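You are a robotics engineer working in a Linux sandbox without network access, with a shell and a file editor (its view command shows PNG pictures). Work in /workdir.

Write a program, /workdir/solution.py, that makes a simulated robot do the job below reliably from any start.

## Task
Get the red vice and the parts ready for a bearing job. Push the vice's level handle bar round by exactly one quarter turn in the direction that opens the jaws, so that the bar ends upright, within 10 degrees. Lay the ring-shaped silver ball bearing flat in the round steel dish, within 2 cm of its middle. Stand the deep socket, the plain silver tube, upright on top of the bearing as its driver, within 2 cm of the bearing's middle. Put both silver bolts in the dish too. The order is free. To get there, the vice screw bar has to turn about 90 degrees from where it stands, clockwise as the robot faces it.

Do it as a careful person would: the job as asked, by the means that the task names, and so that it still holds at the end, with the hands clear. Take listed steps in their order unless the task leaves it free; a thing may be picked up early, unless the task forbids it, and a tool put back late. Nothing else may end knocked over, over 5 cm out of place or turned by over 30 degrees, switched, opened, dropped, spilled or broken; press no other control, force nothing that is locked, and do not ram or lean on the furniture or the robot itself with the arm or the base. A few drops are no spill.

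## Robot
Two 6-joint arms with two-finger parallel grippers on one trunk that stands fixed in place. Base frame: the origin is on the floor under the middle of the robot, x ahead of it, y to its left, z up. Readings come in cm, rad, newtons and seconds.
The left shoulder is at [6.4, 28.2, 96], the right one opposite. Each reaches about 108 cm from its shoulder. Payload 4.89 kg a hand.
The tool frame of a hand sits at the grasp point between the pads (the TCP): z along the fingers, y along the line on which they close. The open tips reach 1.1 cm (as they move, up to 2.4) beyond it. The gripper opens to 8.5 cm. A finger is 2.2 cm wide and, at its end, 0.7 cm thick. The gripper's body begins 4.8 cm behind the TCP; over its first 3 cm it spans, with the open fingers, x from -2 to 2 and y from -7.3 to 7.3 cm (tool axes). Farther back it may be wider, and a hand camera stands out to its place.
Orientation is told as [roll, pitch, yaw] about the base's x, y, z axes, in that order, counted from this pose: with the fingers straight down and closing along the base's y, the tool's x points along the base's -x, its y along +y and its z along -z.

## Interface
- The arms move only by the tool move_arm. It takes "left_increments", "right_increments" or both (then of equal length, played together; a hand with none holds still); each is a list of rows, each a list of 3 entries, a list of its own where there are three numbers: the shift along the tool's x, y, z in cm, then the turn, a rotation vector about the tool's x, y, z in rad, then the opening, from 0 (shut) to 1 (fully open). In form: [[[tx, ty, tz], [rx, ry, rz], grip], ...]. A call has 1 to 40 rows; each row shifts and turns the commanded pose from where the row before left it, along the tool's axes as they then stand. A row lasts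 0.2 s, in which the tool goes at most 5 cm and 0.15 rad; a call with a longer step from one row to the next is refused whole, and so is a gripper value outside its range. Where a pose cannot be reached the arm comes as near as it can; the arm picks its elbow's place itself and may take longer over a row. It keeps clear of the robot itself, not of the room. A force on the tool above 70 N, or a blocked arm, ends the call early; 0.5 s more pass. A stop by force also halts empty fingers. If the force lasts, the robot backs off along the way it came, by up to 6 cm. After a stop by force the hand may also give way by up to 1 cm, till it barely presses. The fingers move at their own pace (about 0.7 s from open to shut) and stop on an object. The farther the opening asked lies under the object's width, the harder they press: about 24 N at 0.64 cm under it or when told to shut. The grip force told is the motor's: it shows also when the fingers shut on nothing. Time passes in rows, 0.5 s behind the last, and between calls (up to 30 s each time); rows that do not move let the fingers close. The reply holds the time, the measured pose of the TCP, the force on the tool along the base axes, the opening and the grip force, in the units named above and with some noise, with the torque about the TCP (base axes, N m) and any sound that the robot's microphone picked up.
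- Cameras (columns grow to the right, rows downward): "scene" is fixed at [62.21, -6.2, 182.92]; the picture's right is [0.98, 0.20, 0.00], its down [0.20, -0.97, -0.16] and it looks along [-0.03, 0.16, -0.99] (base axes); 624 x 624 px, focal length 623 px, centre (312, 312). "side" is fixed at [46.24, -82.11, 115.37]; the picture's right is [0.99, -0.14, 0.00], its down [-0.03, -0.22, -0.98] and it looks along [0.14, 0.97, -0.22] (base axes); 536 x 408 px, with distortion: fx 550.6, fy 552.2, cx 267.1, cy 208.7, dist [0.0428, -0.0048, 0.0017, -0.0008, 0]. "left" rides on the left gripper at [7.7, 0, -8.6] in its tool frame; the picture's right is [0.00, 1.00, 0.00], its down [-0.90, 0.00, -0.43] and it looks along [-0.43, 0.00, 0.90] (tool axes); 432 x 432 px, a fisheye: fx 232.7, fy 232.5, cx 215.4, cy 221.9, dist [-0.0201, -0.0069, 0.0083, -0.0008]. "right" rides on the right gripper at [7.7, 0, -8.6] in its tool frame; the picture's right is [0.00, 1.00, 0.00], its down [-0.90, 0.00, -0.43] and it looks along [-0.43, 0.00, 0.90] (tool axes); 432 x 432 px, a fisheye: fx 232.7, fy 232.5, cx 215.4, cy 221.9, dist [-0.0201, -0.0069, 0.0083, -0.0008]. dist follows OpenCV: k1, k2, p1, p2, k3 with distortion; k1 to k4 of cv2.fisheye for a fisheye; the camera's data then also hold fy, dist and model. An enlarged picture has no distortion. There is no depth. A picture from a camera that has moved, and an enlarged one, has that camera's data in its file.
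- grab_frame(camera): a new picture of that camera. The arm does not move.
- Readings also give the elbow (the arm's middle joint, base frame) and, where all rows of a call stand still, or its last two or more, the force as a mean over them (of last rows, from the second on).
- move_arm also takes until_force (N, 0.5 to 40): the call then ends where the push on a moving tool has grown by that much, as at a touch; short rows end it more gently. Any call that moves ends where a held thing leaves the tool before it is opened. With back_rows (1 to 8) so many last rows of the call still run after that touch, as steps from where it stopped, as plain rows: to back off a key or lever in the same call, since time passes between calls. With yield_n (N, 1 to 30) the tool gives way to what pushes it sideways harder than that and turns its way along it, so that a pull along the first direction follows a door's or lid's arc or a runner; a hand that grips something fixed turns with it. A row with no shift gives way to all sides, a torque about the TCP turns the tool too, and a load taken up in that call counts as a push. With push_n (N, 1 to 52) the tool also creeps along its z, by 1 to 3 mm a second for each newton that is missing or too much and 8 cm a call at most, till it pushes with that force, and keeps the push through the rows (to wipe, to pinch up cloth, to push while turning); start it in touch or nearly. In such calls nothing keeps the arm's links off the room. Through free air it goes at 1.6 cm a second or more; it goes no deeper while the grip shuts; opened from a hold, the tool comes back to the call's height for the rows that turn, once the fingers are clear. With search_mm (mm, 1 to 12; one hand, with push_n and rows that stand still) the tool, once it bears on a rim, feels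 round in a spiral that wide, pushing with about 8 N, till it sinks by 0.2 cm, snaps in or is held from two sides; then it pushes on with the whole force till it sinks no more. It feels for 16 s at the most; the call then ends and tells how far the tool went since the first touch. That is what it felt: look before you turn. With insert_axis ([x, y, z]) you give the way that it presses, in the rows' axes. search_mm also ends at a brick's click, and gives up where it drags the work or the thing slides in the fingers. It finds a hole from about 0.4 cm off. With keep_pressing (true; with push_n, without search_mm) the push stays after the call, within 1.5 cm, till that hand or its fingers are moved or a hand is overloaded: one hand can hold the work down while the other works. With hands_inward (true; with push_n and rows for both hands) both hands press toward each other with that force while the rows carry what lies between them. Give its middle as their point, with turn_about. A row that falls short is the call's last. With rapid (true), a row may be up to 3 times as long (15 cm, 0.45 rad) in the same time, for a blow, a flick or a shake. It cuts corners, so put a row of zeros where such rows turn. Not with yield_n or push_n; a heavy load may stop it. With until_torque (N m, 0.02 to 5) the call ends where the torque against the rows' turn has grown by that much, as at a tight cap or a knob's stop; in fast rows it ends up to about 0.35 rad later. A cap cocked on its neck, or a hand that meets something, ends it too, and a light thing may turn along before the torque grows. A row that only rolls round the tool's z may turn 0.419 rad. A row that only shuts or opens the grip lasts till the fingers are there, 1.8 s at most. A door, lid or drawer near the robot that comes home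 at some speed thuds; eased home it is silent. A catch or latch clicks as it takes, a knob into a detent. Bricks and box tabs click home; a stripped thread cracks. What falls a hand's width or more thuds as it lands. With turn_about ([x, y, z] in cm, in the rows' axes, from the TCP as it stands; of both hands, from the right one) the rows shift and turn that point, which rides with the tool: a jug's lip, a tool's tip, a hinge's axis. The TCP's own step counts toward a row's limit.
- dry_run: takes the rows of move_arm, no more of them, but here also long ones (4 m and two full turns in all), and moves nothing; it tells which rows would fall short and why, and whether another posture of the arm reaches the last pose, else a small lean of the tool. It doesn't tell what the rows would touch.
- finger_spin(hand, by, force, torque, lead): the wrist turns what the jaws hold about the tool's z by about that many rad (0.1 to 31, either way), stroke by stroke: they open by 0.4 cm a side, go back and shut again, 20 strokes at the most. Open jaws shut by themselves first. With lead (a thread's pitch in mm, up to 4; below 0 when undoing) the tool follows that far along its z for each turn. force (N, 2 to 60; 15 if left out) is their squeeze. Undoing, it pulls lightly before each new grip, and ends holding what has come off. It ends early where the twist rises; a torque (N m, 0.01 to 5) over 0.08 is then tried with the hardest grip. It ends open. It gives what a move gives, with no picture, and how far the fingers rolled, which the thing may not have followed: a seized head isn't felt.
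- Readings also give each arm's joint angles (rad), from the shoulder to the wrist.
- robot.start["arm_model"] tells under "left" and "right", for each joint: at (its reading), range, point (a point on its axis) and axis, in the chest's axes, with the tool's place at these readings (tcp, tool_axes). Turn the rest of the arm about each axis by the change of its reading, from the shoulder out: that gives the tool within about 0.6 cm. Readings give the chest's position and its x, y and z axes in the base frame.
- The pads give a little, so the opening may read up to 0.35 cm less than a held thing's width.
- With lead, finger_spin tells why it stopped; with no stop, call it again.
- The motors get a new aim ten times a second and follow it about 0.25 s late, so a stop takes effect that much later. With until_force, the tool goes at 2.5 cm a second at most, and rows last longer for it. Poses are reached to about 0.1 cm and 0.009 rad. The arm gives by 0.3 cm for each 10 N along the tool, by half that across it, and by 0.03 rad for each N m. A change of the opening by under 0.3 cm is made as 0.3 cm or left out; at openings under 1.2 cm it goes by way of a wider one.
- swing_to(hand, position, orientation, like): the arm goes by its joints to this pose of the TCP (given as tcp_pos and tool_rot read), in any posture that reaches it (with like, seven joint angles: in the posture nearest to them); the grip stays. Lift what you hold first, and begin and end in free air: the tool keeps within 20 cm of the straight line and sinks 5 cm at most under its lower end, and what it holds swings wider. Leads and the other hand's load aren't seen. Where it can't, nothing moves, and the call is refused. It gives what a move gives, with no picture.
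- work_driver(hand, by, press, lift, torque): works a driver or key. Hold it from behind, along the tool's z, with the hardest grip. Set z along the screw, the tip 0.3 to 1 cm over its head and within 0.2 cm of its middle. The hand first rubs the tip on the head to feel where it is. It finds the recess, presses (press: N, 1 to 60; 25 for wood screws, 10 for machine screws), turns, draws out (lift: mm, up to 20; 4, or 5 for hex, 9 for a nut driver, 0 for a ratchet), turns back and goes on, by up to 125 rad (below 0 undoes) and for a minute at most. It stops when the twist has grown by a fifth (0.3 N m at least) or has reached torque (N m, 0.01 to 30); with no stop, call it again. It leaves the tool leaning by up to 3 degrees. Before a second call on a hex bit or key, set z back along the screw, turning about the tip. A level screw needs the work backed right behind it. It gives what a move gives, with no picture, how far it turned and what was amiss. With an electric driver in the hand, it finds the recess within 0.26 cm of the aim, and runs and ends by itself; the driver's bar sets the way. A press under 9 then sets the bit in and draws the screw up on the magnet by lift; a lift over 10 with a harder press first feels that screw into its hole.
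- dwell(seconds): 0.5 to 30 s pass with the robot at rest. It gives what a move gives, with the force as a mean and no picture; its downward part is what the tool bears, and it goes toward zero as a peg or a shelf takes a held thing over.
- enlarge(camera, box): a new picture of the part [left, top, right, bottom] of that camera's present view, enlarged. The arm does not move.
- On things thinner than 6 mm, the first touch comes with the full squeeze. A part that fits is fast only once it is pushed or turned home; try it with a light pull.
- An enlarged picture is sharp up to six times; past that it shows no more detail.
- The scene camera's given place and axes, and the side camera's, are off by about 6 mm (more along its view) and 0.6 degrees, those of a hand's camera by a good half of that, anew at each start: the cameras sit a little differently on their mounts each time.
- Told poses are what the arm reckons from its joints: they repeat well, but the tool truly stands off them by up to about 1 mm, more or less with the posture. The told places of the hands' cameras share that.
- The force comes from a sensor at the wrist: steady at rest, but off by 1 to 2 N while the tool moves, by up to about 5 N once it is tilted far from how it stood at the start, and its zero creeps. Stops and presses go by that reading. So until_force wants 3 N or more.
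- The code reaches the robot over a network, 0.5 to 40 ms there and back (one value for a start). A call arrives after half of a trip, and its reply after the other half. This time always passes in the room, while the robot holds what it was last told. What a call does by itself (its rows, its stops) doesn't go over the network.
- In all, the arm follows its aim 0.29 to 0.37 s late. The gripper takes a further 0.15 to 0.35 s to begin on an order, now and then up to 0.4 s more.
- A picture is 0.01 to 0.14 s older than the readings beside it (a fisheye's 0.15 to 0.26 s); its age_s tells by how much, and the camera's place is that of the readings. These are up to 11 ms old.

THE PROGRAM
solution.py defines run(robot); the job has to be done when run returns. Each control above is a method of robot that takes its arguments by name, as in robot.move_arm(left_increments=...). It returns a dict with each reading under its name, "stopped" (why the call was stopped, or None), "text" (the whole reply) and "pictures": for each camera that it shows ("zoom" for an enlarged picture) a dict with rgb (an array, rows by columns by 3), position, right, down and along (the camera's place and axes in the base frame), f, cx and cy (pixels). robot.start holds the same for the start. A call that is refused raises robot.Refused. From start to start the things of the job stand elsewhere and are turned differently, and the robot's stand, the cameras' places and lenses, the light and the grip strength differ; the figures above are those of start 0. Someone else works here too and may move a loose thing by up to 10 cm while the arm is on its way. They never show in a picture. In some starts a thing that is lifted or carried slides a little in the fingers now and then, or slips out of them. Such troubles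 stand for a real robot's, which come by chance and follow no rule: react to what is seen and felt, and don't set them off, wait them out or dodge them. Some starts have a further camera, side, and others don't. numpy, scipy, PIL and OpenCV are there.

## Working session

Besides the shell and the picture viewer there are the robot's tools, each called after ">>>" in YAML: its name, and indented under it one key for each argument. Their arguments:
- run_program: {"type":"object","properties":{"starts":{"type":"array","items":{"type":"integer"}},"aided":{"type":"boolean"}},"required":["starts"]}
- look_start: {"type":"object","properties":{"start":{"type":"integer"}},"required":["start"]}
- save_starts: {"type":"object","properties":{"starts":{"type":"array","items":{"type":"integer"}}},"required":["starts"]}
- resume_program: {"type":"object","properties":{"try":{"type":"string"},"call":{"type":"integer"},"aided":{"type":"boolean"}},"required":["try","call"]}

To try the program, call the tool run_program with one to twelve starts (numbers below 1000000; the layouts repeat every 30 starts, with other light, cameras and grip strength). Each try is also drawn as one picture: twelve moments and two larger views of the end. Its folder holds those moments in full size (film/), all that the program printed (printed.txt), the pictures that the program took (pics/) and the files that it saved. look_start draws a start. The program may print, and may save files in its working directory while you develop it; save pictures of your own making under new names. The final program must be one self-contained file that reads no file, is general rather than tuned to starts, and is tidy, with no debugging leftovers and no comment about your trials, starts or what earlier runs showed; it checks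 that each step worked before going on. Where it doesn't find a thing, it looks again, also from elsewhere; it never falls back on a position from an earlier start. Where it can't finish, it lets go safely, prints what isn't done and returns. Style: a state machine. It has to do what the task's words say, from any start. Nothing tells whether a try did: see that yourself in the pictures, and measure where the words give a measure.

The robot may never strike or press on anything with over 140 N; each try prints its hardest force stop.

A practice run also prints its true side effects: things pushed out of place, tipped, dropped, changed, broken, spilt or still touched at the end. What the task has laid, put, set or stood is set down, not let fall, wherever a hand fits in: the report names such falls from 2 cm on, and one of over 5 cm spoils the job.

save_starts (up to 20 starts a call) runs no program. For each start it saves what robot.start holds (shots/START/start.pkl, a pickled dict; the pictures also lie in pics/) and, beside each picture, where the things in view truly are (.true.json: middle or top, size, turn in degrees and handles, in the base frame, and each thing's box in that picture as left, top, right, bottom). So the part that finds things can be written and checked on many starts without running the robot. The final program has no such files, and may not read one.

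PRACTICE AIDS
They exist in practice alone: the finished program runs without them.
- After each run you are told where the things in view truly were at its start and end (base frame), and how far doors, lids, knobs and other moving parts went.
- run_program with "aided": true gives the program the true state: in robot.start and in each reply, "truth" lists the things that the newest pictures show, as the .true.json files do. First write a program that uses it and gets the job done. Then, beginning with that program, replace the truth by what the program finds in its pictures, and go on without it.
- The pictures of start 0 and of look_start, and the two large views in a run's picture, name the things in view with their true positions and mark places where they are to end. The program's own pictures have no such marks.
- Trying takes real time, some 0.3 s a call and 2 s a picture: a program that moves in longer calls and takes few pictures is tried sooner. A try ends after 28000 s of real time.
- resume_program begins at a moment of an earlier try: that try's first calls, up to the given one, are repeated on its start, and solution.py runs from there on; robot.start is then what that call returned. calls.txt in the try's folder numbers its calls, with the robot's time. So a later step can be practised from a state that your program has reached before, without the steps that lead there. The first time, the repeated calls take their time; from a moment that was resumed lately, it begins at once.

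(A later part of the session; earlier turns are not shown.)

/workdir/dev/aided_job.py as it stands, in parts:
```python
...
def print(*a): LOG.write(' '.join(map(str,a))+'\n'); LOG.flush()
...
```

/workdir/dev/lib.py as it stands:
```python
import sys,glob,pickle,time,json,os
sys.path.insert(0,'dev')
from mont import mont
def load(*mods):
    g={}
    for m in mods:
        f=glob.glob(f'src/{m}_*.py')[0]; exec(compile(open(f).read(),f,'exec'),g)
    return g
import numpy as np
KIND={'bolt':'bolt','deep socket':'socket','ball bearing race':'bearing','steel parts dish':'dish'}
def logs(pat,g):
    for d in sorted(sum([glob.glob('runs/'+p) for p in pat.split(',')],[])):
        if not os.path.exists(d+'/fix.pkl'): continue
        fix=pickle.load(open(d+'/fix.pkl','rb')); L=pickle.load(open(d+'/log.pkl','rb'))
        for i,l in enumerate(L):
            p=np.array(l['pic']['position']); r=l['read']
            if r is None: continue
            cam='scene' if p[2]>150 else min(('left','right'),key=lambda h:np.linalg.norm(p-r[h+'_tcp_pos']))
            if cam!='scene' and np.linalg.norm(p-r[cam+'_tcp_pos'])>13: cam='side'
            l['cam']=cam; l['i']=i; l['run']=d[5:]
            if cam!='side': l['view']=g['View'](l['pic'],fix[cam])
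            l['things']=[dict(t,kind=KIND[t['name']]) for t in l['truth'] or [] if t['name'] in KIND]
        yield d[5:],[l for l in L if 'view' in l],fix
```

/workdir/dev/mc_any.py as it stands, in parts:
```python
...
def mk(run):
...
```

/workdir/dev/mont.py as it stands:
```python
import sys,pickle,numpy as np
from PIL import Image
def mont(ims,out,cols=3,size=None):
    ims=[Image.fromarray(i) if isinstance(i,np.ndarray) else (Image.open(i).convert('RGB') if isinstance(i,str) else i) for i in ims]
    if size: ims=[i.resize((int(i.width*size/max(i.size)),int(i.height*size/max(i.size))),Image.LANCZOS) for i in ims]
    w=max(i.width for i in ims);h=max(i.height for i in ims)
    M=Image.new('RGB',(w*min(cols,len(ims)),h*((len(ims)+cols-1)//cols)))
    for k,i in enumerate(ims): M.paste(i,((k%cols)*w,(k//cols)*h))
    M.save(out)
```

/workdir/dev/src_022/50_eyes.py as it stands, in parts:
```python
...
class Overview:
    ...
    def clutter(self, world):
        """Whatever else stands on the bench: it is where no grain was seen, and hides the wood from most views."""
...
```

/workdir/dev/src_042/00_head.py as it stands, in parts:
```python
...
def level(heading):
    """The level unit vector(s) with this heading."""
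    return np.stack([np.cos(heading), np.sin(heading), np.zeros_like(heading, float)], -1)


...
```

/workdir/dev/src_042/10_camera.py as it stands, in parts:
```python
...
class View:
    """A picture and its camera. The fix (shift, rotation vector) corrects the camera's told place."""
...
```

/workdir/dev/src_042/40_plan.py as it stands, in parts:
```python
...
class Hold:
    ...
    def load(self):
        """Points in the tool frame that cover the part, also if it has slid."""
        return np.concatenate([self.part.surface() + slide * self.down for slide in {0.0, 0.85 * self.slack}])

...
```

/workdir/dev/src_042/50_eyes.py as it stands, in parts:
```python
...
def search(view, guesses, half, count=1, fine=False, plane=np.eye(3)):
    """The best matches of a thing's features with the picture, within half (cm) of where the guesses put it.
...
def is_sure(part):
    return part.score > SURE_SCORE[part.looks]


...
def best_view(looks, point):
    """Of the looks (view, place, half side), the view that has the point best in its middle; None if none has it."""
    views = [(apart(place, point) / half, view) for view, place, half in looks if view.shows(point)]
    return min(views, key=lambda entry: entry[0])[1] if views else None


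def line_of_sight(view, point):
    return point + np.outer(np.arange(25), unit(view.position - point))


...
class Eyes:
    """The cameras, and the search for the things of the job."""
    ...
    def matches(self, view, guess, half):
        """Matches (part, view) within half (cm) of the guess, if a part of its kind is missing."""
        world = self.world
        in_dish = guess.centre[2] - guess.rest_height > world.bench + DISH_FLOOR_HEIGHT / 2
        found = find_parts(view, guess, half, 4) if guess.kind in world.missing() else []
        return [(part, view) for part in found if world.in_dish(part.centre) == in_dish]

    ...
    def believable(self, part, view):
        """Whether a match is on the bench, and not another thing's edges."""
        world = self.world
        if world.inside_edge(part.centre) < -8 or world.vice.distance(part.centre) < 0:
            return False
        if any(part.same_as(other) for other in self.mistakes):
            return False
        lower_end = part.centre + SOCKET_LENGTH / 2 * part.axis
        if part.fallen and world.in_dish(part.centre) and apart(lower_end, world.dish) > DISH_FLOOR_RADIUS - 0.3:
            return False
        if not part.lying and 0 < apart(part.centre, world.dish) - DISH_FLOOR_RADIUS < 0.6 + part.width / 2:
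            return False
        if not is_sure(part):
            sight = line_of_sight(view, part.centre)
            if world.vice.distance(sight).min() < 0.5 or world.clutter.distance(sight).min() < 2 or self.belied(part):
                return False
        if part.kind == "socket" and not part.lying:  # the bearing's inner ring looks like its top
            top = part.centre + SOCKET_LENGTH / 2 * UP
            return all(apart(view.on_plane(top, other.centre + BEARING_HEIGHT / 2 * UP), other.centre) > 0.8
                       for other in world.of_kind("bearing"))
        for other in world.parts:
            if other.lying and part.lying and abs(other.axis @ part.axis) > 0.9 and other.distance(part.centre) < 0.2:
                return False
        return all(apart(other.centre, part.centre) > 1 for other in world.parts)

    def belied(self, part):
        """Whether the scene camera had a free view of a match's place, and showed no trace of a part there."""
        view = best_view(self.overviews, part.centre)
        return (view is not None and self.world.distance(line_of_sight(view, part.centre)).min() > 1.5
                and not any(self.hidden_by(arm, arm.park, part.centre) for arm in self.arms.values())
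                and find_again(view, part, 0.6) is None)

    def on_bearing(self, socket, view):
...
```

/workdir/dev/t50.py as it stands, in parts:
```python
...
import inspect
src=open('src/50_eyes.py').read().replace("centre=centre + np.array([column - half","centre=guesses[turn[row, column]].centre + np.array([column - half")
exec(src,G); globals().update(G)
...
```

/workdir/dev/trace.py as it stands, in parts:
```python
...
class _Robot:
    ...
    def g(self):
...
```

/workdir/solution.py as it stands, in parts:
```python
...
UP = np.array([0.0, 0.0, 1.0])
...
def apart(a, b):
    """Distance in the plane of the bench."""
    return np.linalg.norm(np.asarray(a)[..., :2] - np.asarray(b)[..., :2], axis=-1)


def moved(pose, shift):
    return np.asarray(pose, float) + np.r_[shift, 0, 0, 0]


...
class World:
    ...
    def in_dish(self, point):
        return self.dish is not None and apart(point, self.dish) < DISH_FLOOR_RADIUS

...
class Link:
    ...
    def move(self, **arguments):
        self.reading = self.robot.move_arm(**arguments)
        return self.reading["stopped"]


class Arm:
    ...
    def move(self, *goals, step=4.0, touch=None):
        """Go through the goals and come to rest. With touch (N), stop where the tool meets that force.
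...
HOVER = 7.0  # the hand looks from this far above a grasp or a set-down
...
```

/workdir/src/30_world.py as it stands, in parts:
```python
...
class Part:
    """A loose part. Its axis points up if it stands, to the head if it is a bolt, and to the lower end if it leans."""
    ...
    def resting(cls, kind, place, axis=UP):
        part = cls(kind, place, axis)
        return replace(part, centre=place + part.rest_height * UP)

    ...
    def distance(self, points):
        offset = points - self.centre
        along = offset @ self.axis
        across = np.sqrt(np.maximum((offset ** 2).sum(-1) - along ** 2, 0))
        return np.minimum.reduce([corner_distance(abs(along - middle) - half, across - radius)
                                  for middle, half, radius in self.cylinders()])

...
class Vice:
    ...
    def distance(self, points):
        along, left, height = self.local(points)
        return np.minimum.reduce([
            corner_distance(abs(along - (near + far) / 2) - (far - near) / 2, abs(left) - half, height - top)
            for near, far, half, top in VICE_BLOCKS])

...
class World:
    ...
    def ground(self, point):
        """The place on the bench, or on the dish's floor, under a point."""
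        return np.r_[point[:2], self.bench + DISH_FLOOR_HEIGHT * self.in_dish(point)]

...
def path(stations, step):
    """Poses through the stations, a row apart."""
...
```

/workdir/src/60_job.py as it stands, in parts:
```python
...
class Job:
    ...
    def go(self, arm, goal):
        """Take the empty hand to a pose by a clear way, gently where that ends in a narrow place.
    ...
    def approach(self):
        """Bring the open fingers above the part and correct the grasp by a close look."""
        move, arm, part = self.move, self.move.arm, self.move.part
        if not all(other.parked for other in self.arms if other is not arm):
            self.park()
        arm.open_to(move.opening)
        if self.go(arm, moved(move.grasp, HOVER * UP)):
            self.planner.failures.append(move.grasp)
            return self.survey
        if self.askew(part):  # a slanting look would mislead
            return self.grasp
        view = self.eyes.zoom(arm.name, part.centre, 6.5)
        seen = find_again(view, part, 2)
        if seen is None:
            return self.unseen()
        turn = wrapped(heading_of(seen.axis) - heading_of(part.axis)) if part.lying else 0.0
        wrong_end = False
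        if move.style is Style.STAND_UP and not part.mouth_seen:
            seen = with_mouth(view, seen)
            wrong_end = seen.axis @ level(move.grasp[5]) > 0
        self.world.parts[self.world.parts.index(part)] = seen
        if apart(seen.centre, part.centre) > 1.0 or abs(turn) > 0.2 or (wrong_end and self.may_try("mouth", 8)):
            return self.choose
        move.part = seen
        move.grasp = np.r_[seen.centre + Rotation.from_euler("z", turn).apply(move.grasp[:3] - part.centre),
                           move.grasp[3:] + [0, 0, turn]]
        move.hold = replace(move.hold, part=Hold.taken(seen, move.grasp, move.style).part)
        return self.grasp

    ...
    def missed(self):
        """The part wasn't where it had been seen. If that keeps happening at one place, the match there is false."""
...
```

>>> run_program:
  starts: [486,401,113,497,500,442]
  aided: true

```text
start 486: the program ran to its end; ended at 483 s after 252 calls; force stops 0; side effects: none; picture: runs/046_start486/film.png
truly, at the start (base frame, cm): vice screw bar middle [55.0, 12.0, 84.6], turned to 0.0 degrees (shut 0.0, open 200.0); ball bearing race middle [68.9, 1.2, 80.6], turned -27.0 degrees; steel parts dish middle [86.3, 31.4, 82.1], turned 173.0 degrees; deep socket middle [70.7, -26.6, 83.0], turned -149.0 degrees; bolt middle [89.0, -27.0, 80.9], turned -128.0 degrees; bolt middle [83.7, -19.7, 80.9], turned -45.0 degrees; bench grinder plug middle [64.9, 29.5, 88.5], turned 90.0 degrees; vice jaw middle [62.5, 12.0, 87.0], slid to 0.0 (shut 0.0, open 8.0); bench grinder cord middle [71.3, 33.9, 81.2]; bench grinder wheels middle [83.0, 50.0, 92.5], turned to 0.0 degrees (shut 0.0, open 180.0)
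truly, at the end (base frame, cm): vice screw bar middle [54.8, 12.0, 84.6], turned to 90.2 degrees (shut 0.0, open 200.0); ball bearing race middle [86.4, 31.2, 82.0], turned 107.0 degrees; steel parts dish middle [86.3, 31.4, 82.1], turned 173.0 degrees; deep socket middle [86.4, 31.1, 85.6], turned -32.0 degrees; bolt middle [83.3, 29.5, 82.3], turned 120.0 degrees; bolt middle [89.6, 33.2, 82.3], turned 114.0 degrees; bench grinder plug middle [64.9, 29.5, 88.5], turned 90.0 degrees
truly, parts that move: vice screw bar turns from 0 (shut) to 200 (open) degrees: 0 at the start, 0 to 90.2 on the way, 90.2 at the end; vice jaw slides from 0 (shut) to 80 (open) mm: 0 at the start, 0 to 1.5 on the way, 1.5 at the end; bench grinder wheels turns from 0 (shut) to 180 (open) degrees: 0 at the start, 0 to 0 on the way, 0 at the end; shop scale tare button slides from 0 (shut) to 2 (open) mm: -0 at the start, -0 to -0 on the way, -0 at the end
The job is done.

start 401: the program ran to its end; ended at 1501 s after 1021 calls; force stops 0; side effects: spark socket tipped; picture: runs/046_start401/film.png
truly, at the start (base frame, cm): vice screw bar middle [55.0, 12.0, 84.6], turned to 0.0 degrees (shut 0.0, open 200.0); ball bearing race middle [92.5, -6.8, 80.6], turned 53.0 degrees; steel parts dish middle [85.2, 15.8, 82.1], turned -127.0 degrees; deep socket middle [89.9, -22.7, 83.0], turned -130.0 degrees; bolt middle [90.3, 0.9, 80.9], turned 47.0 degrees; bolt middle [62.1, -22.8, 80.7], turned -6.0 degrees; vice jaw middle [62.5, 12.0, 87.0], slid to 0.0 (shut 0.0, open 8.0); bench grinder plug middle [64.9, 29.5, 88.5], turned 90.0 degrees; bench grinder cord middle [71.3, 33.9, 81.2]
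truly, at the end (base frame, cm): vice screw bar middle [54.8, 12.0, 84.6], turned to 91.1 degrees (shut 0.0, open 200.0); ball bearing race middle [85.3, 15.7, 82.0], turned 14.0 degrees; steel parts dish middle [85.2, 15.8, 82.1], turned -127.0 degrees; deep socket middle [88.1, 12.2, 84.3], turned -141.0 degrees; bolt middle [87.1, 12.5, 82.3], turned 27.0 degrees; bolt middle [84.5, 19.2, 82.3], turned 14.0 degrees; bench grinder plug middle [64.9, 29.5, 88.5], turned 90.0 degrees
truly, parts that move: vice screw bar turns from 0 (shut) to 200 (open) degrees: 0 at the start, 0 to 91.1 on the way, 91.1 at the end; vice jaw slides from 0 (shut) to 80 (open) mm: 0 at the start, 0 to 1.5 on the way, 1.5 at the end; bench grinder wheels turns from 0 (shut) to 180 (open) degrees: 0 at the start, 0 to 0 on the way, 0 at the end; shop scale tare button slides from 0 (shut) to 2 (open) mm: -0 at the start, -0 to -0 on the way, -0 at the end
The bearing slipped out of the fingers; looking for it.
The fingers didn't get hold of the socket; looking again.
The socket slipped out of the fingers; looking for it.
The fingers didn't get hold of the socket; looking again.
The fingers didn't get hold of the socket; looking again.
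The hand touched something on its way to the socket; looking again.
Not done: the socket upright on the bearing.

start 113: the program ran to its end; ended at 419 s after 204 calls; force stops 0; side effects: none; picture: runs/046_start113/film.png
truly, at the start (base frame, cm): vice screw bar middle [72.0, 15.0, 84.6], turned to 0.0 degrees (shut 0.0, open 200.0); ball bearing race middle [68.7, -6.9, 80.6], turned -175.0 degrees; steel parts dish middle [80.3, -17.6, 82.1], turned -93.0 degrees; deep socket middle [51.8, 0.6, 83.0], turned -162.0 degrees; bolt middle [33.9, -21.5, 80.9], turned 51.0 degrees; bolt middle [45.2, 1.4, 80.9], turned -168.0 degrees; shop scale tare button middle [64.9, -39.0, 86.4], slid to -0.0 (shut 0.0, open 0.2); vice jaw middle [72.0, 7.5, 87.0], slid to 0.0 (shut 0.0, open 8.0); shop scale middle [50.5, -45.0, 101.0], turned 90.0 degrees; bench grinder plug middle [89.5, 5.2, 88.5], turned 0.0 degrees
truly, at the end (base frame, cm): vice screw bar middle [72.0, 15.2, 84.6], turned to 90.2 degrees (shut 0.0, open 200.0); ball bearing race middle [80.5, -17.8, 82.0], turned 21.0 degrees; steel parts dish middle [80.3, -17.6, 82.1], turned -93.0 degrees; deep socket middle [80.2, -17.6, 85.6], turned -175.0 degrees; bolt middle [80.4, -14.4, 82.3], turned -166.0 degrees; bolt middle [81.3, -21.0, 82.3], turned -166.0 degrees; shop scale middle [50.5, -45.0, 101.0], turned 90.0 degrees; shop scale tare button middle [64.9, -39.0, 86.4], slid to -0.0 (shut 0.0, open 0.2)
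truly, parts that move: vice screw bar turns from 0 (shut) to 200 (open) degrees: 0 at the start, 0 to 90.2 on the way, 90.2 at the end; shop scale tare button slides from 0 (shut) to 2 (open) mm: -0 at the start, -0 to -0 on the way, -0 at the end; vice jaw slides from 0 (shut) to 80 (open) mm: 0 at the start, 0 to 1.5 on the way, 1.5 at the end; bench grinder wheels turns from 0 (shut) to 180 (open) degrees: 0 at the start, 0 to 0 on the way, 0 at the end
The job is done.

start 497: the program ran to its end; ended at 685 s after 352 calls; force stops 0; side effects: none; picture: runs/046_start497/film.png
truly, at the start (base frame, cm): vice screw bar middle [55.0, 12.0, 84.6], turned to 0.0 degrees (shut 0.0, open 200.0); ball bearing race middle [68.3, -20.6, 80.6], turned -21.0 degrees; steel parts dish middle [89.5, 29.4, 82.1], turned 26.0 degrees; deep socket middle [77.3, -5.5, 83.0], turned 117.0 degrees; bolt middle [83.2, -24.7, 80.9], turned 78.0 degrees; bolt middle [82.2, 4.4, 80.9], turned 12.0 degrees; bench grinder plug middle [64.9, 29.5, 88.5], turned 90.0 degrees; vice jaw middle [62.5, 12.0, 87.0], slid to 0.0 (shut 0.0, open 8.0); bench grinder cord middle [71.3, 33.9, 81.2]; bench grinder wheels middle [83.0, 50.0, 92.5], turned to 0.0 degrees (shut 0.0, open 180.0)
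truly, at the end (base frame, cm): vice screw bar middle [54.8, 12.0, 84.6], turned to 90.1 degrees (shut 0.0, open 200.0); ball bearing race middle [89.6, 29.3, 82.0], turned -36.0 degrees; steel parts dish middle [89.5, 29.4, 82.1], turned 26.0 degrees; deep socket middle [89.7, 29.3, 85.6], turned 173.0 degrees; bolt middle [90.4, 25.7, 82.1], turned 11.0 degrees; bolt middle [88.5, 32.8, 82.3], turned 14.0 degrees; bench grinder plug middle [64.9, 29.5, 88.5], turned 90.0 degrees
truly, parts that move: vice screw bar turns from 0 (shut) to 200 (open) degrees: 0 at the start, 0 to 90.1 on the way, 90.1 at the end; vice jaw slides from 0 (shut) to 80 (open) mm: 0 at the start, 0 to 1.5 on the way, 1.5 at the end; bench grinder wheels turns from 0 (shut) to 180 (open) degrees: 0 at the start, 0 to 0 on the way, 0 at the end; shop scale tare button slides from 0 (shut) to 2 (open) mm: -0 at the start, -0 to -0 on the way, -0 at the end
The fingers didn't get hold of the bolt; looking again.
The bolt slipped out of the fingers; looking for it.
The bolt slipped out of the fingers; looking for it.
The job is done.

start 500: the program ran to its end; ended at 460 s after 228 calls; force stops 0; side effects: none; picture: runs/046_start500/film.png
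truly, at the start (base frame, cm): vice screw bar middle [55.0, 12.0, 84.6], turned to 0.0 degrees (shut 0.0, open 200.0); ball bearing race middle [88.0, 3.3, 80.6], turned -26.0 degrees; steel parts dish middle [90.3, 32.0, 82.1], turned 133.0 degrees; deep socket middle [74.5, -0.9, 83.0], turned -5.0 degrees; bolt middle [88.0, -20.5, 80.9], turned 167.0 degrees; bolt middle [82.4, 7.2, 80.9], turned 77.0 degrees; bench grinder plug middle [64.9, 29.5, 88.5], turned 90.0 degrees; vice jaw middle [62.5, 12.0, 87.0], slid to 0.0 (shut 0.0, open 8.0); bench grinder cord middle [71.3, 33.9, 81.2]; bench grinder wheels middle [83.0, 50.0, 92.5], turned to 0.0 degrees (shut 0.0, open 180.0)
truly, at the end (base frame, cm): vice screw bar middle [54.8, 12.0, 84.6], turned to 88.7 degrees (shut 0.0, open 200.0); ball bearing race middle [90.2, 32.0, 82.0], turned -49.0 degrees; steel parts dish middle [90.3, 32.0, 82.1], turned 133.0 degrees; deep socket middle [90.0, 32.0, 85.6], turned -8.0 degrees; bolt middle [89.5, 35.7, 82.3], turned 179.0 degrees; bolt middle [88.6, 28.9, 82.3], turned 150.0 degrees; bench grinder plug middle [64.9, 29.5, 88.5], turned 90.0 degrees
truly, parts that move: vice screw bar turns from 0 (shut) to 200 (open) degrees: 0 at the start, 0 to 88.7 on the way, 88.7 at the end; vice jaw slides from 0 (shut) to 80 (open) mm: 0 at the start, 0 to 1.5 on the way, 1.5 at the end; bench grinder wheels turns from 0 (shut) to 180 (open) degrees: 0 at the start, 0 to 0 on the way, 0 at the end; shop scale tare button slides from 0 (shut) to 2 (open) mm: -0 at the start, -0 to -0 on the way, -0 at the end
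The job is done.

start 442: the program ran to its end; ended at 433 s after 222 calls; force stops 0; side effects: none; picture: runs/046_start442/film.png
truly, at the start (base frame, cm): vice screw bar middle [50.9, -26.9, 84.6], turned to 0.0 degrees (shut 0.0, open 200.0); ball bearing race middle [48.9, -61.8, 80.6], turned -136.0 degrees; steel parts dish middle [89.6, -41.6, 82.1], turned -148.0 degrees; deep socket middle [58.7, -64.8, 83.0], turned 19.0 degrees; bolt middle [63.9, -58.7, 80.9], turned -68.0 degrees; bolt middle [36.7, -58.2, 80.9], turned 133.0 degrees; bench grinder plug middle [70.2, -21.5, 88.5], turned 45.0 degrees; vice jaw middle [56.2, -32.1, 87.0], slid to 0.0 (shut 0.0, open 8.0); bench grinder cord middle [77.9, -22.9, 81.2]
truly, at the end (base frame, cm): vice screw bar middle [50.8, -26.7, 84.6], turned to 93.0 degrees (shut 0.0, open 200.0); ball bearing race middle [89.6, -41.4, 82.0], turned -75.0 degrees; steel parts dish middle [89.6, -41.6, 82.1], turned -148.0 degrees; deep socket middle [89.7, -41.2, 85.6], turned 23.0 degrees; bolt middle [86.4, -43.4, 82.3], turned -61.0 degrees; bolt middle [92.3, -39.1, 82.3], turned 133.0 degrees; vice jaw middle [56.1, -32.0, 87.0], slid to 0.16 (shut 0.0, open 8.0)
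truly, parts that move: vice screw bar turns from 0 (shut) to 200 (open) degrees: 0 at the start, 0 to 93 on the way, 93 at the end; vice jaw slides from 0 (shut) to 80 (open) mm: 0 at the start, 0 to 1.6 on the way, 1.6 at the end; bench grinder wheels turns from 0 (shut) to 180 (open) degrees: 0 at the start, 0 to 0 on the way, 0 at the end; shop scale tare button slides from 0 (shut) to 2 (open) mm: -0 at the start, -0 to -0 on the way, -0 at the end
The socket slipped out of the fingers; looking for it.
The job is done.
```

```bash
cd /workdir && cat src/*.py > solution.py; awk '/INJ socket/{f=1} f&&!/^      /' runs/046_start401/log.txt | cut -c1-330 | sed 's/ | truth.*socket/ | T socket/; s/ bolt\[.*//' | head -70
```

```text
INJ socket [0.69, -1.48, 0.0]
aim>set_down [358 cpu 47] socket[89.69, -22.7, 83.02] h0 s0.65 | T socket[85.5, 15.8, 90.2] y-141 t0
    stop right stopped in row 7 (right hand): TOUCH; the commanded pose now lies on t err [0.09, 0.04, 0.96] w 2.33 F [0.0, 2.0, -1.2]
set_down>survey [375 cpu 47] 
survey>choose [406 cpu 71] dish[85.18, 15.69] bearing[85.33, 15.59, 82.02] h0 s0.60
choose>approach [406 cpu 71] left socket[67.98, 28.87, 83.02] h0 s0.48 DISH [68.11, 28.63, 84.54, 0.0, -0.26, 2.09] open 4.2 -> [85.09, 15.45, 87.14, 0.0, -0.26, 0.52] cost 1.3
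    stop left stopped in row 17 (left hand): TOUCH; the commanded pose now lies on t err [0.02, -0.08, 1.51] w 4.25 F [1.2, -1.0, 0.4]
approach>survey [424 cpu 71] socket[67.98, 28.87, 83.02] h0 s0.48 | T socket[86.1, 14.5, 85.6] y-141 t0
survey>choose [430 cpu 88] dish[85.23, 15.69] bearing[85.33, 15.59, 82.02] h0 s0.61
choose>approach [430 cpu 89] left socket~[85.03, 18.29, 83.37] h100 s0.38 bench [85.31, 17.55, 85.49, -0.07, 0.35, -1.4] open 4.2 -> [74.15, -8.92, 84.09, -0.07, 0.35, -2.2] cost 3.8
approach>grasp [454 cpu 89] socket~[85.03, 18.29, 83.37] h100 s0.38 | T socket[86.1, 14.5, 85.6] y-141 t0
grasp>survey [465 cpu 89] w 4.19
survey>choose [491 cpu 107] dish[85.18, 15.69] bearing[85.88, 15.34, 82.02] h0 s0.53
choose>approach [491 cpu 107] left socket[67.98, 28.87, 83.02] h0 s0.45 DISH [68.21, 28.73, 84.54, 0.0, -0.26, 2.62] open 4.2 -> [85.74, 15.1, 87.14, 0.0, -0.26, 1.05] cost 1.7
approach>survey [505 cpu 107] socket[67.98, 28.87, 83.02] h0 s0.45 | T socket[86.5, 14.4, 85.6] y-132 t0
survey>choose [533 cpu 125] dish[85.18, 15.69] bearing[85.88, 15.34, 82.02] h0 s0.54
choose>approach [533 cpu 126] left socket[67.98, 28.87, 83.02] h0 s0.47 DISH [68.17, 28.68, 84.54, 0.0, -0.26, 2.36] open 4.2 -> [85.74, 15.1, 87.14, 0.0, -0.26, 1.05] cost 1.7
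    stop left stopped in row 18 (left hand): TOUCH; the commanded pose now lies on t err [0.04, 0.04, 1.04] w 4.19 F [0.7, 0.0, 1.8]
approach>survey [549 cpu 126] socket[67.98, 28.87, 83.02] h0 s0.47 | T socket[86.5, 14.4, 85.6] y-132 t0
survey>choose [601 cpu 152] dish[85.18, 15.69] bearing[85.88, 15.34, 82.02] h0 s0.53
choose>approach [601 cpu 152] left socket[86.5, 14.22, 85.62] h0 s0.72 DISH [86.5, 14.22, 87.22, 0.0, 0.0, 0.26] open 4.2 -> [85.88, 15.34, 87.22, 0.0, 0.0, 0.26] cost 0.4
approach>grasp [608 cpu 152] socket[86.55, 14.27, 85.62] h0 s0.75 | T socket[86.5, 14.4, 85.6] y-132 t0
    stop left stopped in row 7 (left hand): the held thing left the tool; the comman err [-0.05, 0.01, 0.04] w 0.0 F [0.5, -0.4, -0.7]
grasp>carry [617 cpu 152] w 0.00
carry>recover [617 cpu 152] 
recover>survey [619 cpu 152] 
survey>choose [686 cpu 192] dish[85.18, 15.69] bearing[85.23, 15.69, 82.02] h0 s0.53
choose>approach [686 cpu 192] left socket[71.64, 4.92, 83.02] h0 s0.58 DISH [71.67, 4.82, 84.61, 0.0, 0.09, -1.31] open 4.2 -> [85.25, 15.59, 87.21, 0.0, 0.09, -1.31] cost 2.6
approach>choose [703 cpu 192] socket[71.64, 4.92, 83.02] h0 s0.58 | T socket[88.1, 12.2, 84.3] y-141 t64
choose>approach [703 cpu 192] left socket[71.79, 6.47, 83.02] h0 s0.33 DISH [71.79, 6.19, 84.54, 0.0, 0.26, -1.57] open 4.2 -> [85.3, 15.42, 87.14, 0.0, 0.26, -1.31] cost 15.5
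approach>grasp [712 cpu 193] socket[72.14, 6.37, 83.02] h0 s0.29 | T socket[88.1, 12.2, 84.3] y-141 t64
grasp>survey [723 cpu 193] w 4.25
survey>choose [758 cpu 220] dish[85.18, 15.69] bearing[85.23, 15.69, 82.02] h0 s0.53
choose>approach [758 cpu 220] left socket[67.98, 28.87, 83.02] h0 s0.47 DISH [68.21, 29.01, 84.54, 0.0, -0.26, -2.62] open 4.2 -> [85.15, 15.95, 87.14, 0.0, -0.26, -1.31] cost 1.4
    stop left stopped in row 18 (left hand): TOUCH; the commanded pose now lies on t err [0.14, -0.06, 1.23] w 4.25 F [0.8, -0.1, 2.3]
approach>survey [774 cpu 220] socket[67.98, 28.87, 83.02] h0 s0.47 | T socket[88.1, 12.2, 84.3] y-141 t64
survey>choose [849 cpu 267] dish[85.18, 15.69] bearing[85.23, 15.69, 82.02] h0 s0.53
choose>approach [849 cpu 267] left socket[71.64, 4.92, 83.02] h0 s0.60 DISH [71.67, 4.82, 84.61, 0.0, 0.09, -1.31] open 4.2 -> [85.25, 15.59, 87.21, 0.0, 0.09, -1.31] cost 2.6
approach>choose [867 cpu 268] socket[71.64, 4.92, 83.02] h0 s0.60 | T socket[88.1, 12.2, 84.3] y-141 t64
choose>approach [867 cpu 268] left socket[71.79, 6.47, 83.02] h0 s0.34 DISH [71.79, 6.19, 84.54, 0.0, -0.26, 1.57] open 4.2 -> [84.99, 15.55, 87.14, 0.0, -0.26, 0.52] cost 15.7
approach>survey [879 cpu 268] socket[71.79, 6.47, 83.02] h0 s0.34 | T socket[88.1, 12.2, 84.3] y-141 t64
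survey>choose [936 cpu 307] dish[85.18, 15.69] bearing[85.23, 15.69, 82.02] h0 s0.53
choose>approach [936 cpu 307] left socket~[76.35, 14.85, 81.27] h-90 s0.38 bench [76.42, 14.85, 83.39, 0.0, 0.26, -0.0] open 7.7 -> [72.53, -6.24, 83.39, 0.0, 0.26, -0.63] cost 4.5
approach>survey [952 cpu 307] socket~[76.35, 14.85, 81.27] h-90 s0.38 | T socket[88.1, 12.2, 84.3] y-141 t64
survey>choose [987 cpu 334] dish[85.18, 15.69] bearing[85.23, 15.69, 82.02] h0 s0.53
choose>approach [987 cpu 334] left socket[67.98, 28.87, 83.02] h0 s0.46 DISH [68.15, 28.57, 84.48, 0.0, 0.35, -1.05] open 4.2 -> [85.32, 15.35, 87.08, 0.0, 0.35, -1.31] cost 1.4
    stop left stopped in row 17 (left hand): TOUCH; the commanded pose now lies on t err [0.08, 0.02, 1.48] w 4.19 F [-0.3, 0.1, -0.4]
approach>survey [1001 cpu 335] socket[67.98, 28.87, 83.02] h0 s0.46 | T socket[88.1, 12.2, 84.3] y-141 t64
survey>choose [1034 cpu 361] dish[85.18, 15.69] bearing[85.23, 15.69, 82.02] h0 s0.53
choose>approach [1034 cpu 361] left socket[67.98, 28.87, 83.02] h0 s0.47 DISH [68.06, 28.92, 84.61, 0.0, 0.09, 0.52] open 4.2 -> [85.31, 15.73, 87.21, 0.0, 0.09, 0.52] cost 1.7
    stop left stopped in row 18 (left hand): TOUCH; the commanded pose now lies on t err [0.05, -0.02, 1.08] w 4.25 F [-0.3, -0.4, 1.8]
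approach>survey [1048 cpu 361] socket[67.98, 28.87, 83.02] h0 s0.47 | T socket[88.1, 12.2, 84.3] y-141 t64
survey>choose [1084 cpu 390] dish[85.18, 15.69] bearing[85.23, 15.69, 82.02] h0 s0.53
choose>approach [1084 cpu 390] left socket[67.98, 28.87, 83.02] h0 s0.48 DISH [68.17, 29.07, 84.54, 0.0, 0.26, 0.79] open 4.2 -> [85.46, 15.82, 87.14, 0.0, 0.26, 0.52] cost 1.8
    stop left stopped in row 17 (left hand): TOUCH; the commanded pose now lies on t err [0.08, -0.02, 1.34] w 4.19 F [-0.8, -0.8, 1.8]
approach>survey [1099 cpu 390] socket[67.98, 28.87, 83.02] h0 s0.48 | T socket[88.1, 12.2, 84.3] y-141 t64
survey>choose [1132 cpu 416] dish[85.18, 15.69] bearing[85.23, 15.69, 82.02] h0 s0.53
choose>approach [1132 cpu 416] left socket[67.98, 28.87, 83.02] h0 s0.48 DISH [68.27, 28.58, 84.4, 0.0, 0.44, -0.79] open 4.2 -> [85.23, 15.27, 87.0, 0.0, 0.44, -1.57] cost 2.0
    stop left stopped in row 18 (left hand): TOUCH; the commanded pose now lies on t err [0.04, -0.03, 1.0] w 4.19 F [0.2, -1.4, 0.8]
approach>survey [1146 cpu 416] socket[67.98, 28.87, 83.02] h0 s0.48 | T socket[88.1, 12.2, 84.3] y-141 t64
survey>choose [1214 cpu 458] dish[85.18, 15.69] bearing[85.23, 15.69, 82.02] h0 s0.53
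choose>approach [1214 cpu 458] left socket[71.64, 4.92, 83.02] h0 s0.59 DISH [71.67, 4.82, 84.61, 0.0, 0.09, -1.31] open 4.2 -> [85.25, 15.59, 87.21, 0.0, 0.09, -1.31] cost 2.6
approach>choose [1231 cpu 458] socket[71.64, 4.92, 83.02] h0 s0.59 | T socket[88.1, 12.2, 84.3] y-141 t64
choose>approach [1231 cpu 459] left socket[71.74, 6.47, 83.02] h0 s0.33 DISH [71.74, 6.19, 84.54, 0.0, 0.26, -1.57] open 4.2 -> [85.3, 15.42, 87.14, 0.0, 0.26, -1.31] cost 21.5
approach>grasp [1240 cpu 459] socket[72.19, 6.32, 83.02] h0 s0.30 | T socket[88.1, 12.2, 84.3] y-141 t64
grasp>survey [1252 cpu 459] w 4.25
survey>choose [1285 cpu 484] dish[85.18, 15.69] bearing[85.23, 15.69, 82.02] h0 s0.53
choose>approach [1285 cpu 484] left socket[67.98, 28.87, 83.02] h0 s0.47 DISH [68.17, 29.07, 84.54, 0.0, -0.26, -2.36] open 4.2 -> [85.15, 15.95, 87.14, 0.0, -0.26, -1.31] cost 2.1
    stop left stopped in row 18 (left hand): TOUCH; the commanded pose now lies on t err [0.03, -0.02, 1.31] w 4.28 F [-0.4, -0.4, 1.9]
approach>survey [1300 cpu 484] socket[67.98, 28.87, 83.02] h0 s0.47 | T socket[88.1, 12.2, 84.3] y-141 t64
```

```bash
cd /workdir && awk '/INJ socket/{f=1} f{print} f&&/^survey/{exit}' runs/046_start401/log.txt | awk '!/ s0\.[0-3]/ || /^[a-z]/' | cut -c1-260; awk '/^survey>choose \[533/{f=1;next} f{print} f&&/^survey/{exit}' runs/046_start401/log.txt | awk '!/ s0\.[0-3]/ || /^[a-z]/' | cut -c1-200 | grep -v bolt.*h | head -20; python - <<'P'
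import pickle,sys,re; sys.path.insert(0,'dev')
from mont import mont
L=open('runs/046_start401/log.txt').read().split('\n'); P=pickle.load(open('runs/046_start401/pics.pkl','rb'))
def first_pic(tag):
    i=[k for k,l in enumerate(L) if l.startswith(tag)][0]
    return [int(re.search(r'pic(\d+)',l).group(1)) for l in L[i:] if 'fine' in l and 'dish' not in l][0]
a=first_pic('set_down>survey [375'); b=first_pic('recover>survey [619')
c=[k for k,p in enumerate(P) if k>a and p['name']=='approach_left']
d=[k for k,p in enumerate(P) if k>b and p['name']=='survey_left'][:1]
print(a,b,c[:3],d,P[a]['pic']['position'])
mont([P[k]['pic']['rgb'] for k in [a,b]+d+c[1:2]],'dev/a.png',4,390)
P
```

```text
INJ socket [0.69, -1.48, 0.0]
aim>set_down [358 cpu 47] socket[89.69, -22.7, 83.02] h0 s0.65 | truth g race[85.3, 15.7, 82.0] y13 t0 s dish[85.2, 15.8, 82.1] y-127 t0 socket[85.5, 15.8, 90.2] y-141 t0 bolt[87.1, 12.6, 82.3] y27 t0 bolt[84.5, 19.2, 82.3] y14 t0
    stop right stopped in row 7 (right hand): TOUCH; the commanded pose now lies on t err [0.09, 0.04, 0.96] w 2.33 F [0.0, 2.0, -1.2]
set_down>survey [375 cpu 47] 
      pic85 rough dish[85.23, 15.64, 80.02] s0.65
      pic85 fine dish[85.18, 15.69, 80.02] s0.70
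      pic86 fine bearing[85.33, 15.59, 82.02] h0 s0.60
      pic86 fine socket[85.98, 14.59, 84.42] h0 s0.84
      pic86 fine bolt[84.48, 19.19, 82.27] h-163 s0.68
      pic86 fine bolt[87.08, 12.64, 82.27] h-153 s0.64
      pic94 fine socket[85.89, 14.78, 83.02] h0 s0.83
      pic102 fine socket[87.48, 13.79, 84.42] h0 s0.60
      pic103 fine socket[88.81, 13.23, 83.02] h0 s0.59
      pic105 fine socket[88.81, 13.16, 83.02] h0 s0.56
      pic108 fine socket[67.98, 28.87, 83.02] h0 s0.48
survey>choose [406 cpu 71] dish[85.18, 15.69] bearing[85.33, 15.59, 82.02] h0 s0.60 bolt[84.48, 19.19, 82.27] h-163 s0.68 bolt[87.08, 12.64, 82.27] h-153 s0.64 socket[67.98, 28.87, 83.02] h0 s0.48
choose>approach [533 cpu 126] left socket[67.98, 28.87, 83.02] h0 s0.47 DISH [68.17, 28.68, 84.54, 0.0, -0.26, 2.36] open 4.2 -> [85.74, 15.1, 87.14, 0.0, -0.26, 1.05] cost 1.7
    stop left stopped in row 18 (left hand): TOUCH; the commanded pose now lies on t err [0.04, 0.04, 1.04] w 4.19 F [0.7, 0.0, 1.8]
approach>survey [549 cpu 126] socket[67.98, 28.87, 83.02] h0 s0.47 | truth g race[85.3, 15.7, 82.0] y14 t0 s dish[85.2, 15.8, 82.1] y-127 t0 socket[86.5, 14.4, 85.6] y-132 t0 bolt[87.1, 12.6, 82.3] y2
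      pic178 rough dish[85.18, 15.69, 80.02] s0.66
      pic178 fine dish[85.18, 15.69, 80.02] s0.69
      pic179 fine bearing[85.93, 15.34, 82.02] h0 s0.53
      pic179 fine socket[86.43, 14.49, 84.42] h0 s0.85
      pic188 fine socket[86.39, 14.68, 83.02] h0 s0.79
      pic195 fine socket~[86.48, 14.59, 83.95] h122 s0.40
      pic196 fine socket[87.98, 13.74, 84.42] h0 s0.57
      pic197 fine socket[67.98, 28.77, 83.02] h0 s0.44
      pic198 fine socket[89.38, 13.08, 83.02] h0 s0.56
      pic200 fine socket[89.38, 13.07, 83.02] h0 s0.51
      pic203 fine socket[67.98, 28.77, 83.02] h0 s0.44
      pic204 fine socket[87.93, 13.74, 84.42] h0 s0.52
      pic207 fine socket[89.32, 13.08, 83.02] h0 s0.55
      pic210 fine socket[89.31, 13.1, 83.02] h0 s0.52
      pic215 fine socket~[89.68, 12.94, 83.95] h-22 s0.40
      pic216 fine socket[86.88, 13.84, 84.42] h0 s0.72
86 219 [151, 217, 276] [235] [ 92.81   0.2  182.06]
```

View /workdir/dev/a.png

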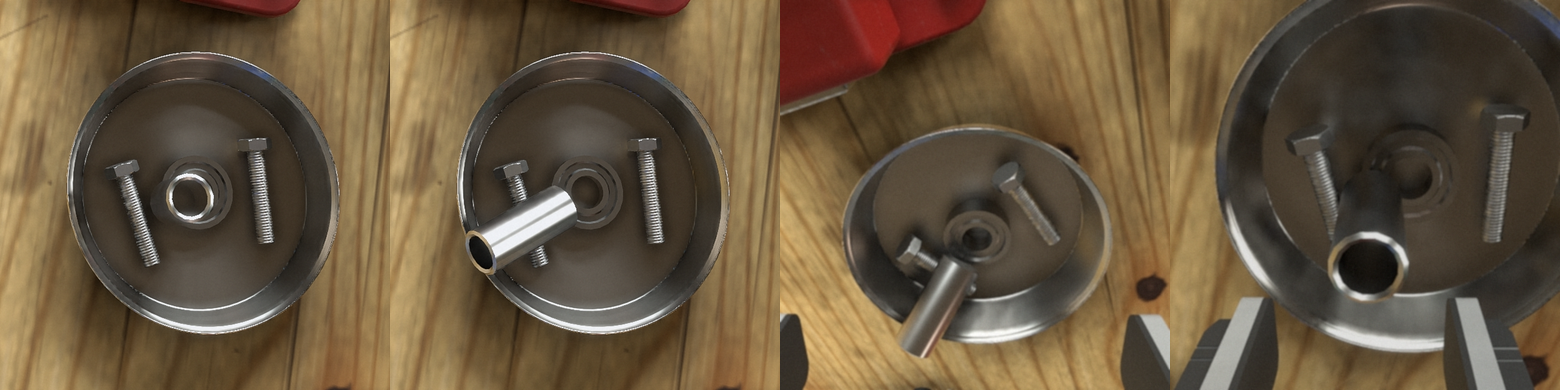

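```bash
cd /workdir && awk '/^recover>survey \[619/{f=1;next} f{print} f&&/^survey/{exit}' runs/046_start401/log.txt | grep -E "socket~?\[8[5-9]|socket~?\[9[01]|^survey" | awk '!/ s0\.[01]/' | cut -c1-200 | head -20; cat > dev/t401.py <<'P'
import sys; sys.path.insert(0,'dev')
from env import *
import mc_any
w,arms,_=mc_any.mk('046_start401'); P=pickle.load(open('runs/046_start401/pics.pkl','rb'))
V=lambda k:View(P[k]['pic'],P[k]['fix'])
e=Eyes.__new__(Eyes); e.world=w; e.mistakes=[]; e.arms={}; w.dish=np.array([85.18,15.69,w.bench]); g=w.ground(w.dish)
def base(): w.parts=[Part.resting('bearing',np.r_[85.3,15.6,g[2]]),Part.resting('bolt',np.r_[84.48,19.19,g[2]],level(.3)),Part.resting('bolt',np.r_[87.08,12.64,g[2]],level(.47))]
for k,ov,guesses in ((102,86,[0]),(219,219,[np.pi/2+l for l in (0,.25,.5)]),(235,219,[np.pi/2+l for l in (0,.25,.5)])):
    base(); e.overviews=[(V(ov),g,5.8)]
    for t in guesses:
        for p,v in e.matches(V(k),Part.resting('socket',g,np.array([np.sin(t),0,np.cos(t)])),5.8):
            s=line_of_sight(v,p.centre); print(k,round(t,2),p.centre.round(1),p.axis.round(2),'%.2f'%p.score,'believable',e.believable(p,v),'belied',e.belied(p),'vice %.1f clutter %.1f'%(w.vice.distance(s).min(),w.clutter.distance(s).min()))
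P
python dev/t401.py
```

```text
      pic219 fine socket[85.53, 15.09, 84.42] h0 s0.63
      pic219 fine socket[89.43, 10.19, 84.42] h0 s0.25
      pic219 fine socket[90.23, 13.04, 84.42] h0 s0.24
      pic227 fine socket[85.39, 15.28, 83.02] h0 s0.64
      pic227 fine socket[89.44, 10.33, 83.02] h0 s0.26
      pic234 fine socket~[87.98, 12.34, 82.67] h130 s0.40
      pic234 fine socket~[87.28, 15.24, 82.67] h157 s0.23
      pic234 fine socket~[85.48, 13.94, 82.67] h100 s0.21
      pic234 fine socket~[87.78, 12.44, 83.37] h-50 s0.45
      pic234 fine socket~[85.18, 18.39, 83.37] h97 s0.31
      pic234 fine socket~[87.28, 15.14, 83.37] h154 s0.28
      pic234 fine socket~[86.28, 12.34, 83.95] h-69 s0.37
      pic234 fine socket~[85.48, 13.99, 83.95] h89 s0.34
      pic234 fine socket~[85.23, 18.29, 83.95] h97 s0.32
      pic234 fine socket~[86.98, 15.24, 83.95] h153 s0.28
      pic234 fine socket~[87.89, 12.48, 81.27] h130 s0.31
      pic234 fine socket~[86.29, 12.03, 81.27] h-69 s0.26
      pic234 fine socket~[87.89, 12.48, 81.27] h130 s0.32
      pic234 fine socket~[86.79, 15.28, 81.27] h160 s0.21
      pic234 fine socket~[85.14, 14.08, 81.27] h103 s0.22
102 0 [87.5 13.8 84.4] [0. 0. 1.] 0.59 believable False belied True vice 7.7 clutter 11.2
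219 1.57 [88.  12.3 82.7] [-0.64  0.77  0.  ] 0.40 believable False belied False vice 13.3 clutter 9.9
219 1.82 [87.8 12.4 83.4] [ 0.62 -0.74 -0.25] 0.44 believable False belied False vice 13.1 clutter 10.1
```

```bash
cd /workdir && python - <<'P'
def sub(p,a,b):
    s=open(p).read(); assert s.count(a)==1,a; open(p,'w').write(s.replace(a,b))
sub('src/50_eyes.py','''        """Whether the scene camera had a free view of a match's place, and showed no trace of a part there."""
        view = best_view(self.overviews, part.centre)
''','''        """Whether the scene camera had a free view of a match's place, and showed no trace of a part there.
        A socket that stands in the dish may be on the bearing, and then two cameras differ on its place."""
        if part.looks == "socket" and self.world.in_dish(part.centre):
            return False
        view = best_view(self.overviews, part.centre)
''')
sub('src/50_eyes.py','''        return all(apart(other.centre, part.centre) > 1 for other in world.parts)
''','''        return all(apart(other.centre, part.centre) > 1 or (part.fallen and other.lying) for other in world.parts)
''')
sub('src/60_job.py','''        if self.go(arm, moved(move.grasp, HOVER * UP)):
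            self.planner.failures.append(move.grasp)
            return self.survey
''','''        stopped = self.go(arm, moved(move.grasp, HOVER * UP))
        if stopped and "force" in stopped and not is_sure(part):
            return self.missed()
        if stopped:
            self.planner.failures.append(move.grasp)
            return self.survey
''')
P
python dev/t401.py; cat src/*.py > solution.py; cp solution.py dev/solution_047.py; awk 'length>120' solution.py | wc -l; grep -c -E "INJ|_LOG|pickle" solution.py; python -c "import ast;ast.parse(open('solution.py').read())"
```

```text
102 0 [87.5 13.8 84.4] [0. 0. 1.] 0.59 believable True belied False vice 7.7 clutter 11.2
219 1.57 [88.  12.3 82.7] [-0.64  0.77  0.  ] 0.40 believable True belied False vice 13.3 clutter 9.9
219 1.82 [87.8 12.4 83.4] [ 0.62 -0.74 -0.25] 0.44 believable False belied False vice 13.1 clutter 10.1
0
0
```

>>> run_program:
  starts: [521,525]

```text
start 521: the program ran to its end; ended at 329 s after 207 calls; force stops 0; side effects: none; picture: runs/047_start521/film.png
truly, at the start (base frame, cm): vice screw bar middle [55.0, 12.0, 84.6], turned to 0.0 degrees (shut 0.0, open 200.0); ball bearing race middle [92.5, -6.8, 80.6], turned 53.0 degrees; steel parts dish middle [85.2, 15.8, 82.1], turned -127.0 degrees; deep socket middle [89.9, -22.7, 83.0], turned -130.0 degrees; bolt middle [90.3, 0.9, 80.9], turned 47.0 degrees; bolt middle [62.1, -22.8, 80.7], turned -6.0 degrees; vice jaw middle [62.5, 12.0, 87.0], slid to 0.0 (shut 0.0, open 8.0); bench grinder plug middle [64.9, 29.5, 88.5], turned 90.0 degrees; bench grinder cord middle [71.3, 33.9, 81.2]
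truly, at the end (base frame, cm): vice screw bar middle [54.8, 12.0, 84.6], turned to 91.1 degrees (shut 0.0, open 200.0); ball bearing race middle [85.1, 15.7, 82.0], turned 53.0 degrees; steel parts dish middle [85.2, 15.8, 82.1], turned -127.0 degrees; deep socket middle [85.3, 15.8, 85.6], turned -116.0 degrees; bolt middle [89.0, 15.7, 82.3], turned 85.0 degrees; bolt middle [81.4, 14.5, 82.3], turned -73.0 degrees; bench grinder plug middle [64.9, 29.5, 88.5], turned 90.0 degrees
truly, parts that move: vice screw bar turns from 0 (shut) to 200 (open) degrees: 0 at the start, 0 to 91.1 on the way, 91.1 at the end; vice jaw slides from 0 (shut) to 80 (open) mm: 0 at the start, 0 to 1.5 on the way, 1.5 at the end; bench grinder wheels turns from 0 (shut) to 180 (open) degrees: 0 at the start, 0 to 0 on the way, 0 at the end; shop scale tare button slides from 0 (shut) to 2 (open) mm: -0 at the start, -0 to -0 on the way, -0 at the end
The job is done.

start 525: the program ran to its end; ended at 416 s after 210 calls; force stops 0; side effects: none; picture: runs/047_start525/film.png
truly, at the start (base frame, cm): vice screw bar middle [55.0, 7.0, 84.6], turned to 0.0 degrees (shut 0.0, open 200.0); ball bearing race middle [78.2, -14.5, 80.6], turned -104.0 degrees; steel parts dish middle [100.0, 18.7, 82.1], turned -92.0 degrees; deep socket middle [68.4, -5.3, 83.0], turned 121.0 degrees; bolt middle [86.2, -7.9, 80.9], turned -151.0 degrees; bolt middle [95.0, -5.9, 80.9], turned -42.0 degrees; bench grinder plug middle [64.8, 24.5, 88.5], turned 90.0 degrees; vice jaw middle [62.5, 7.0, 87.0], slid to 0.0 (shut 0.0, open 8.0); bench grinder cord middle [71.3, 28.9, 81.2]; bench grinder wheels middle [83.0, 45.0, 92.5], turned to 0.0 degrees (shut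 0.0, open 180.0)
truly, at the end (base frame, cm): vice screw bar middle [54.8, 7.0, 84.6], turned to 91.3 degrees (shut 0.0, open 200.0); ball bearing race middle [96.9, 25.2, 82.0], turned 34.0 degrees; steel parts dish middle [97.0, 25.2, 82.1], turned -91.0 degrees; deep socket middle [96.8, 25.4, 85.6], turned 2.0 degrees; bolt middle [93.6, 22.8, 82.3], turned 134.0 degrees; bolt middle [94.0, 29.0, 82.3], turned 41.0 degrees; bench grinder plug middle [64.8, 24.5, 88.5], turned 90.0 degrees
truly, parts that move: vice screw bar turns from 0 (shut) to 200 (open) degrees: 0 at the start, 0 to 91.3 on the way, 91.3 at the end; vice jaw slides from 0 (shut) to 80 (open) mm: 0 at the start, 0 to 1.5 on the way, 1.5 at the end; bench grinder wheels turns from 0 (shut) to 180 (open) degrees: 0 at the start, 0 to 0 on the way, 0 at the end; shop scale tare button slides from 0 (shut) to 2 (open) mm: -0 at the start, -0 to -0 on the way, -0 at the end
The bolt slipped out of the fingers; looking for it.
The bolt slipped out of the fingers; looking for it.
The bolt slipped out of the fingers; looking for it.
The job is done.
```

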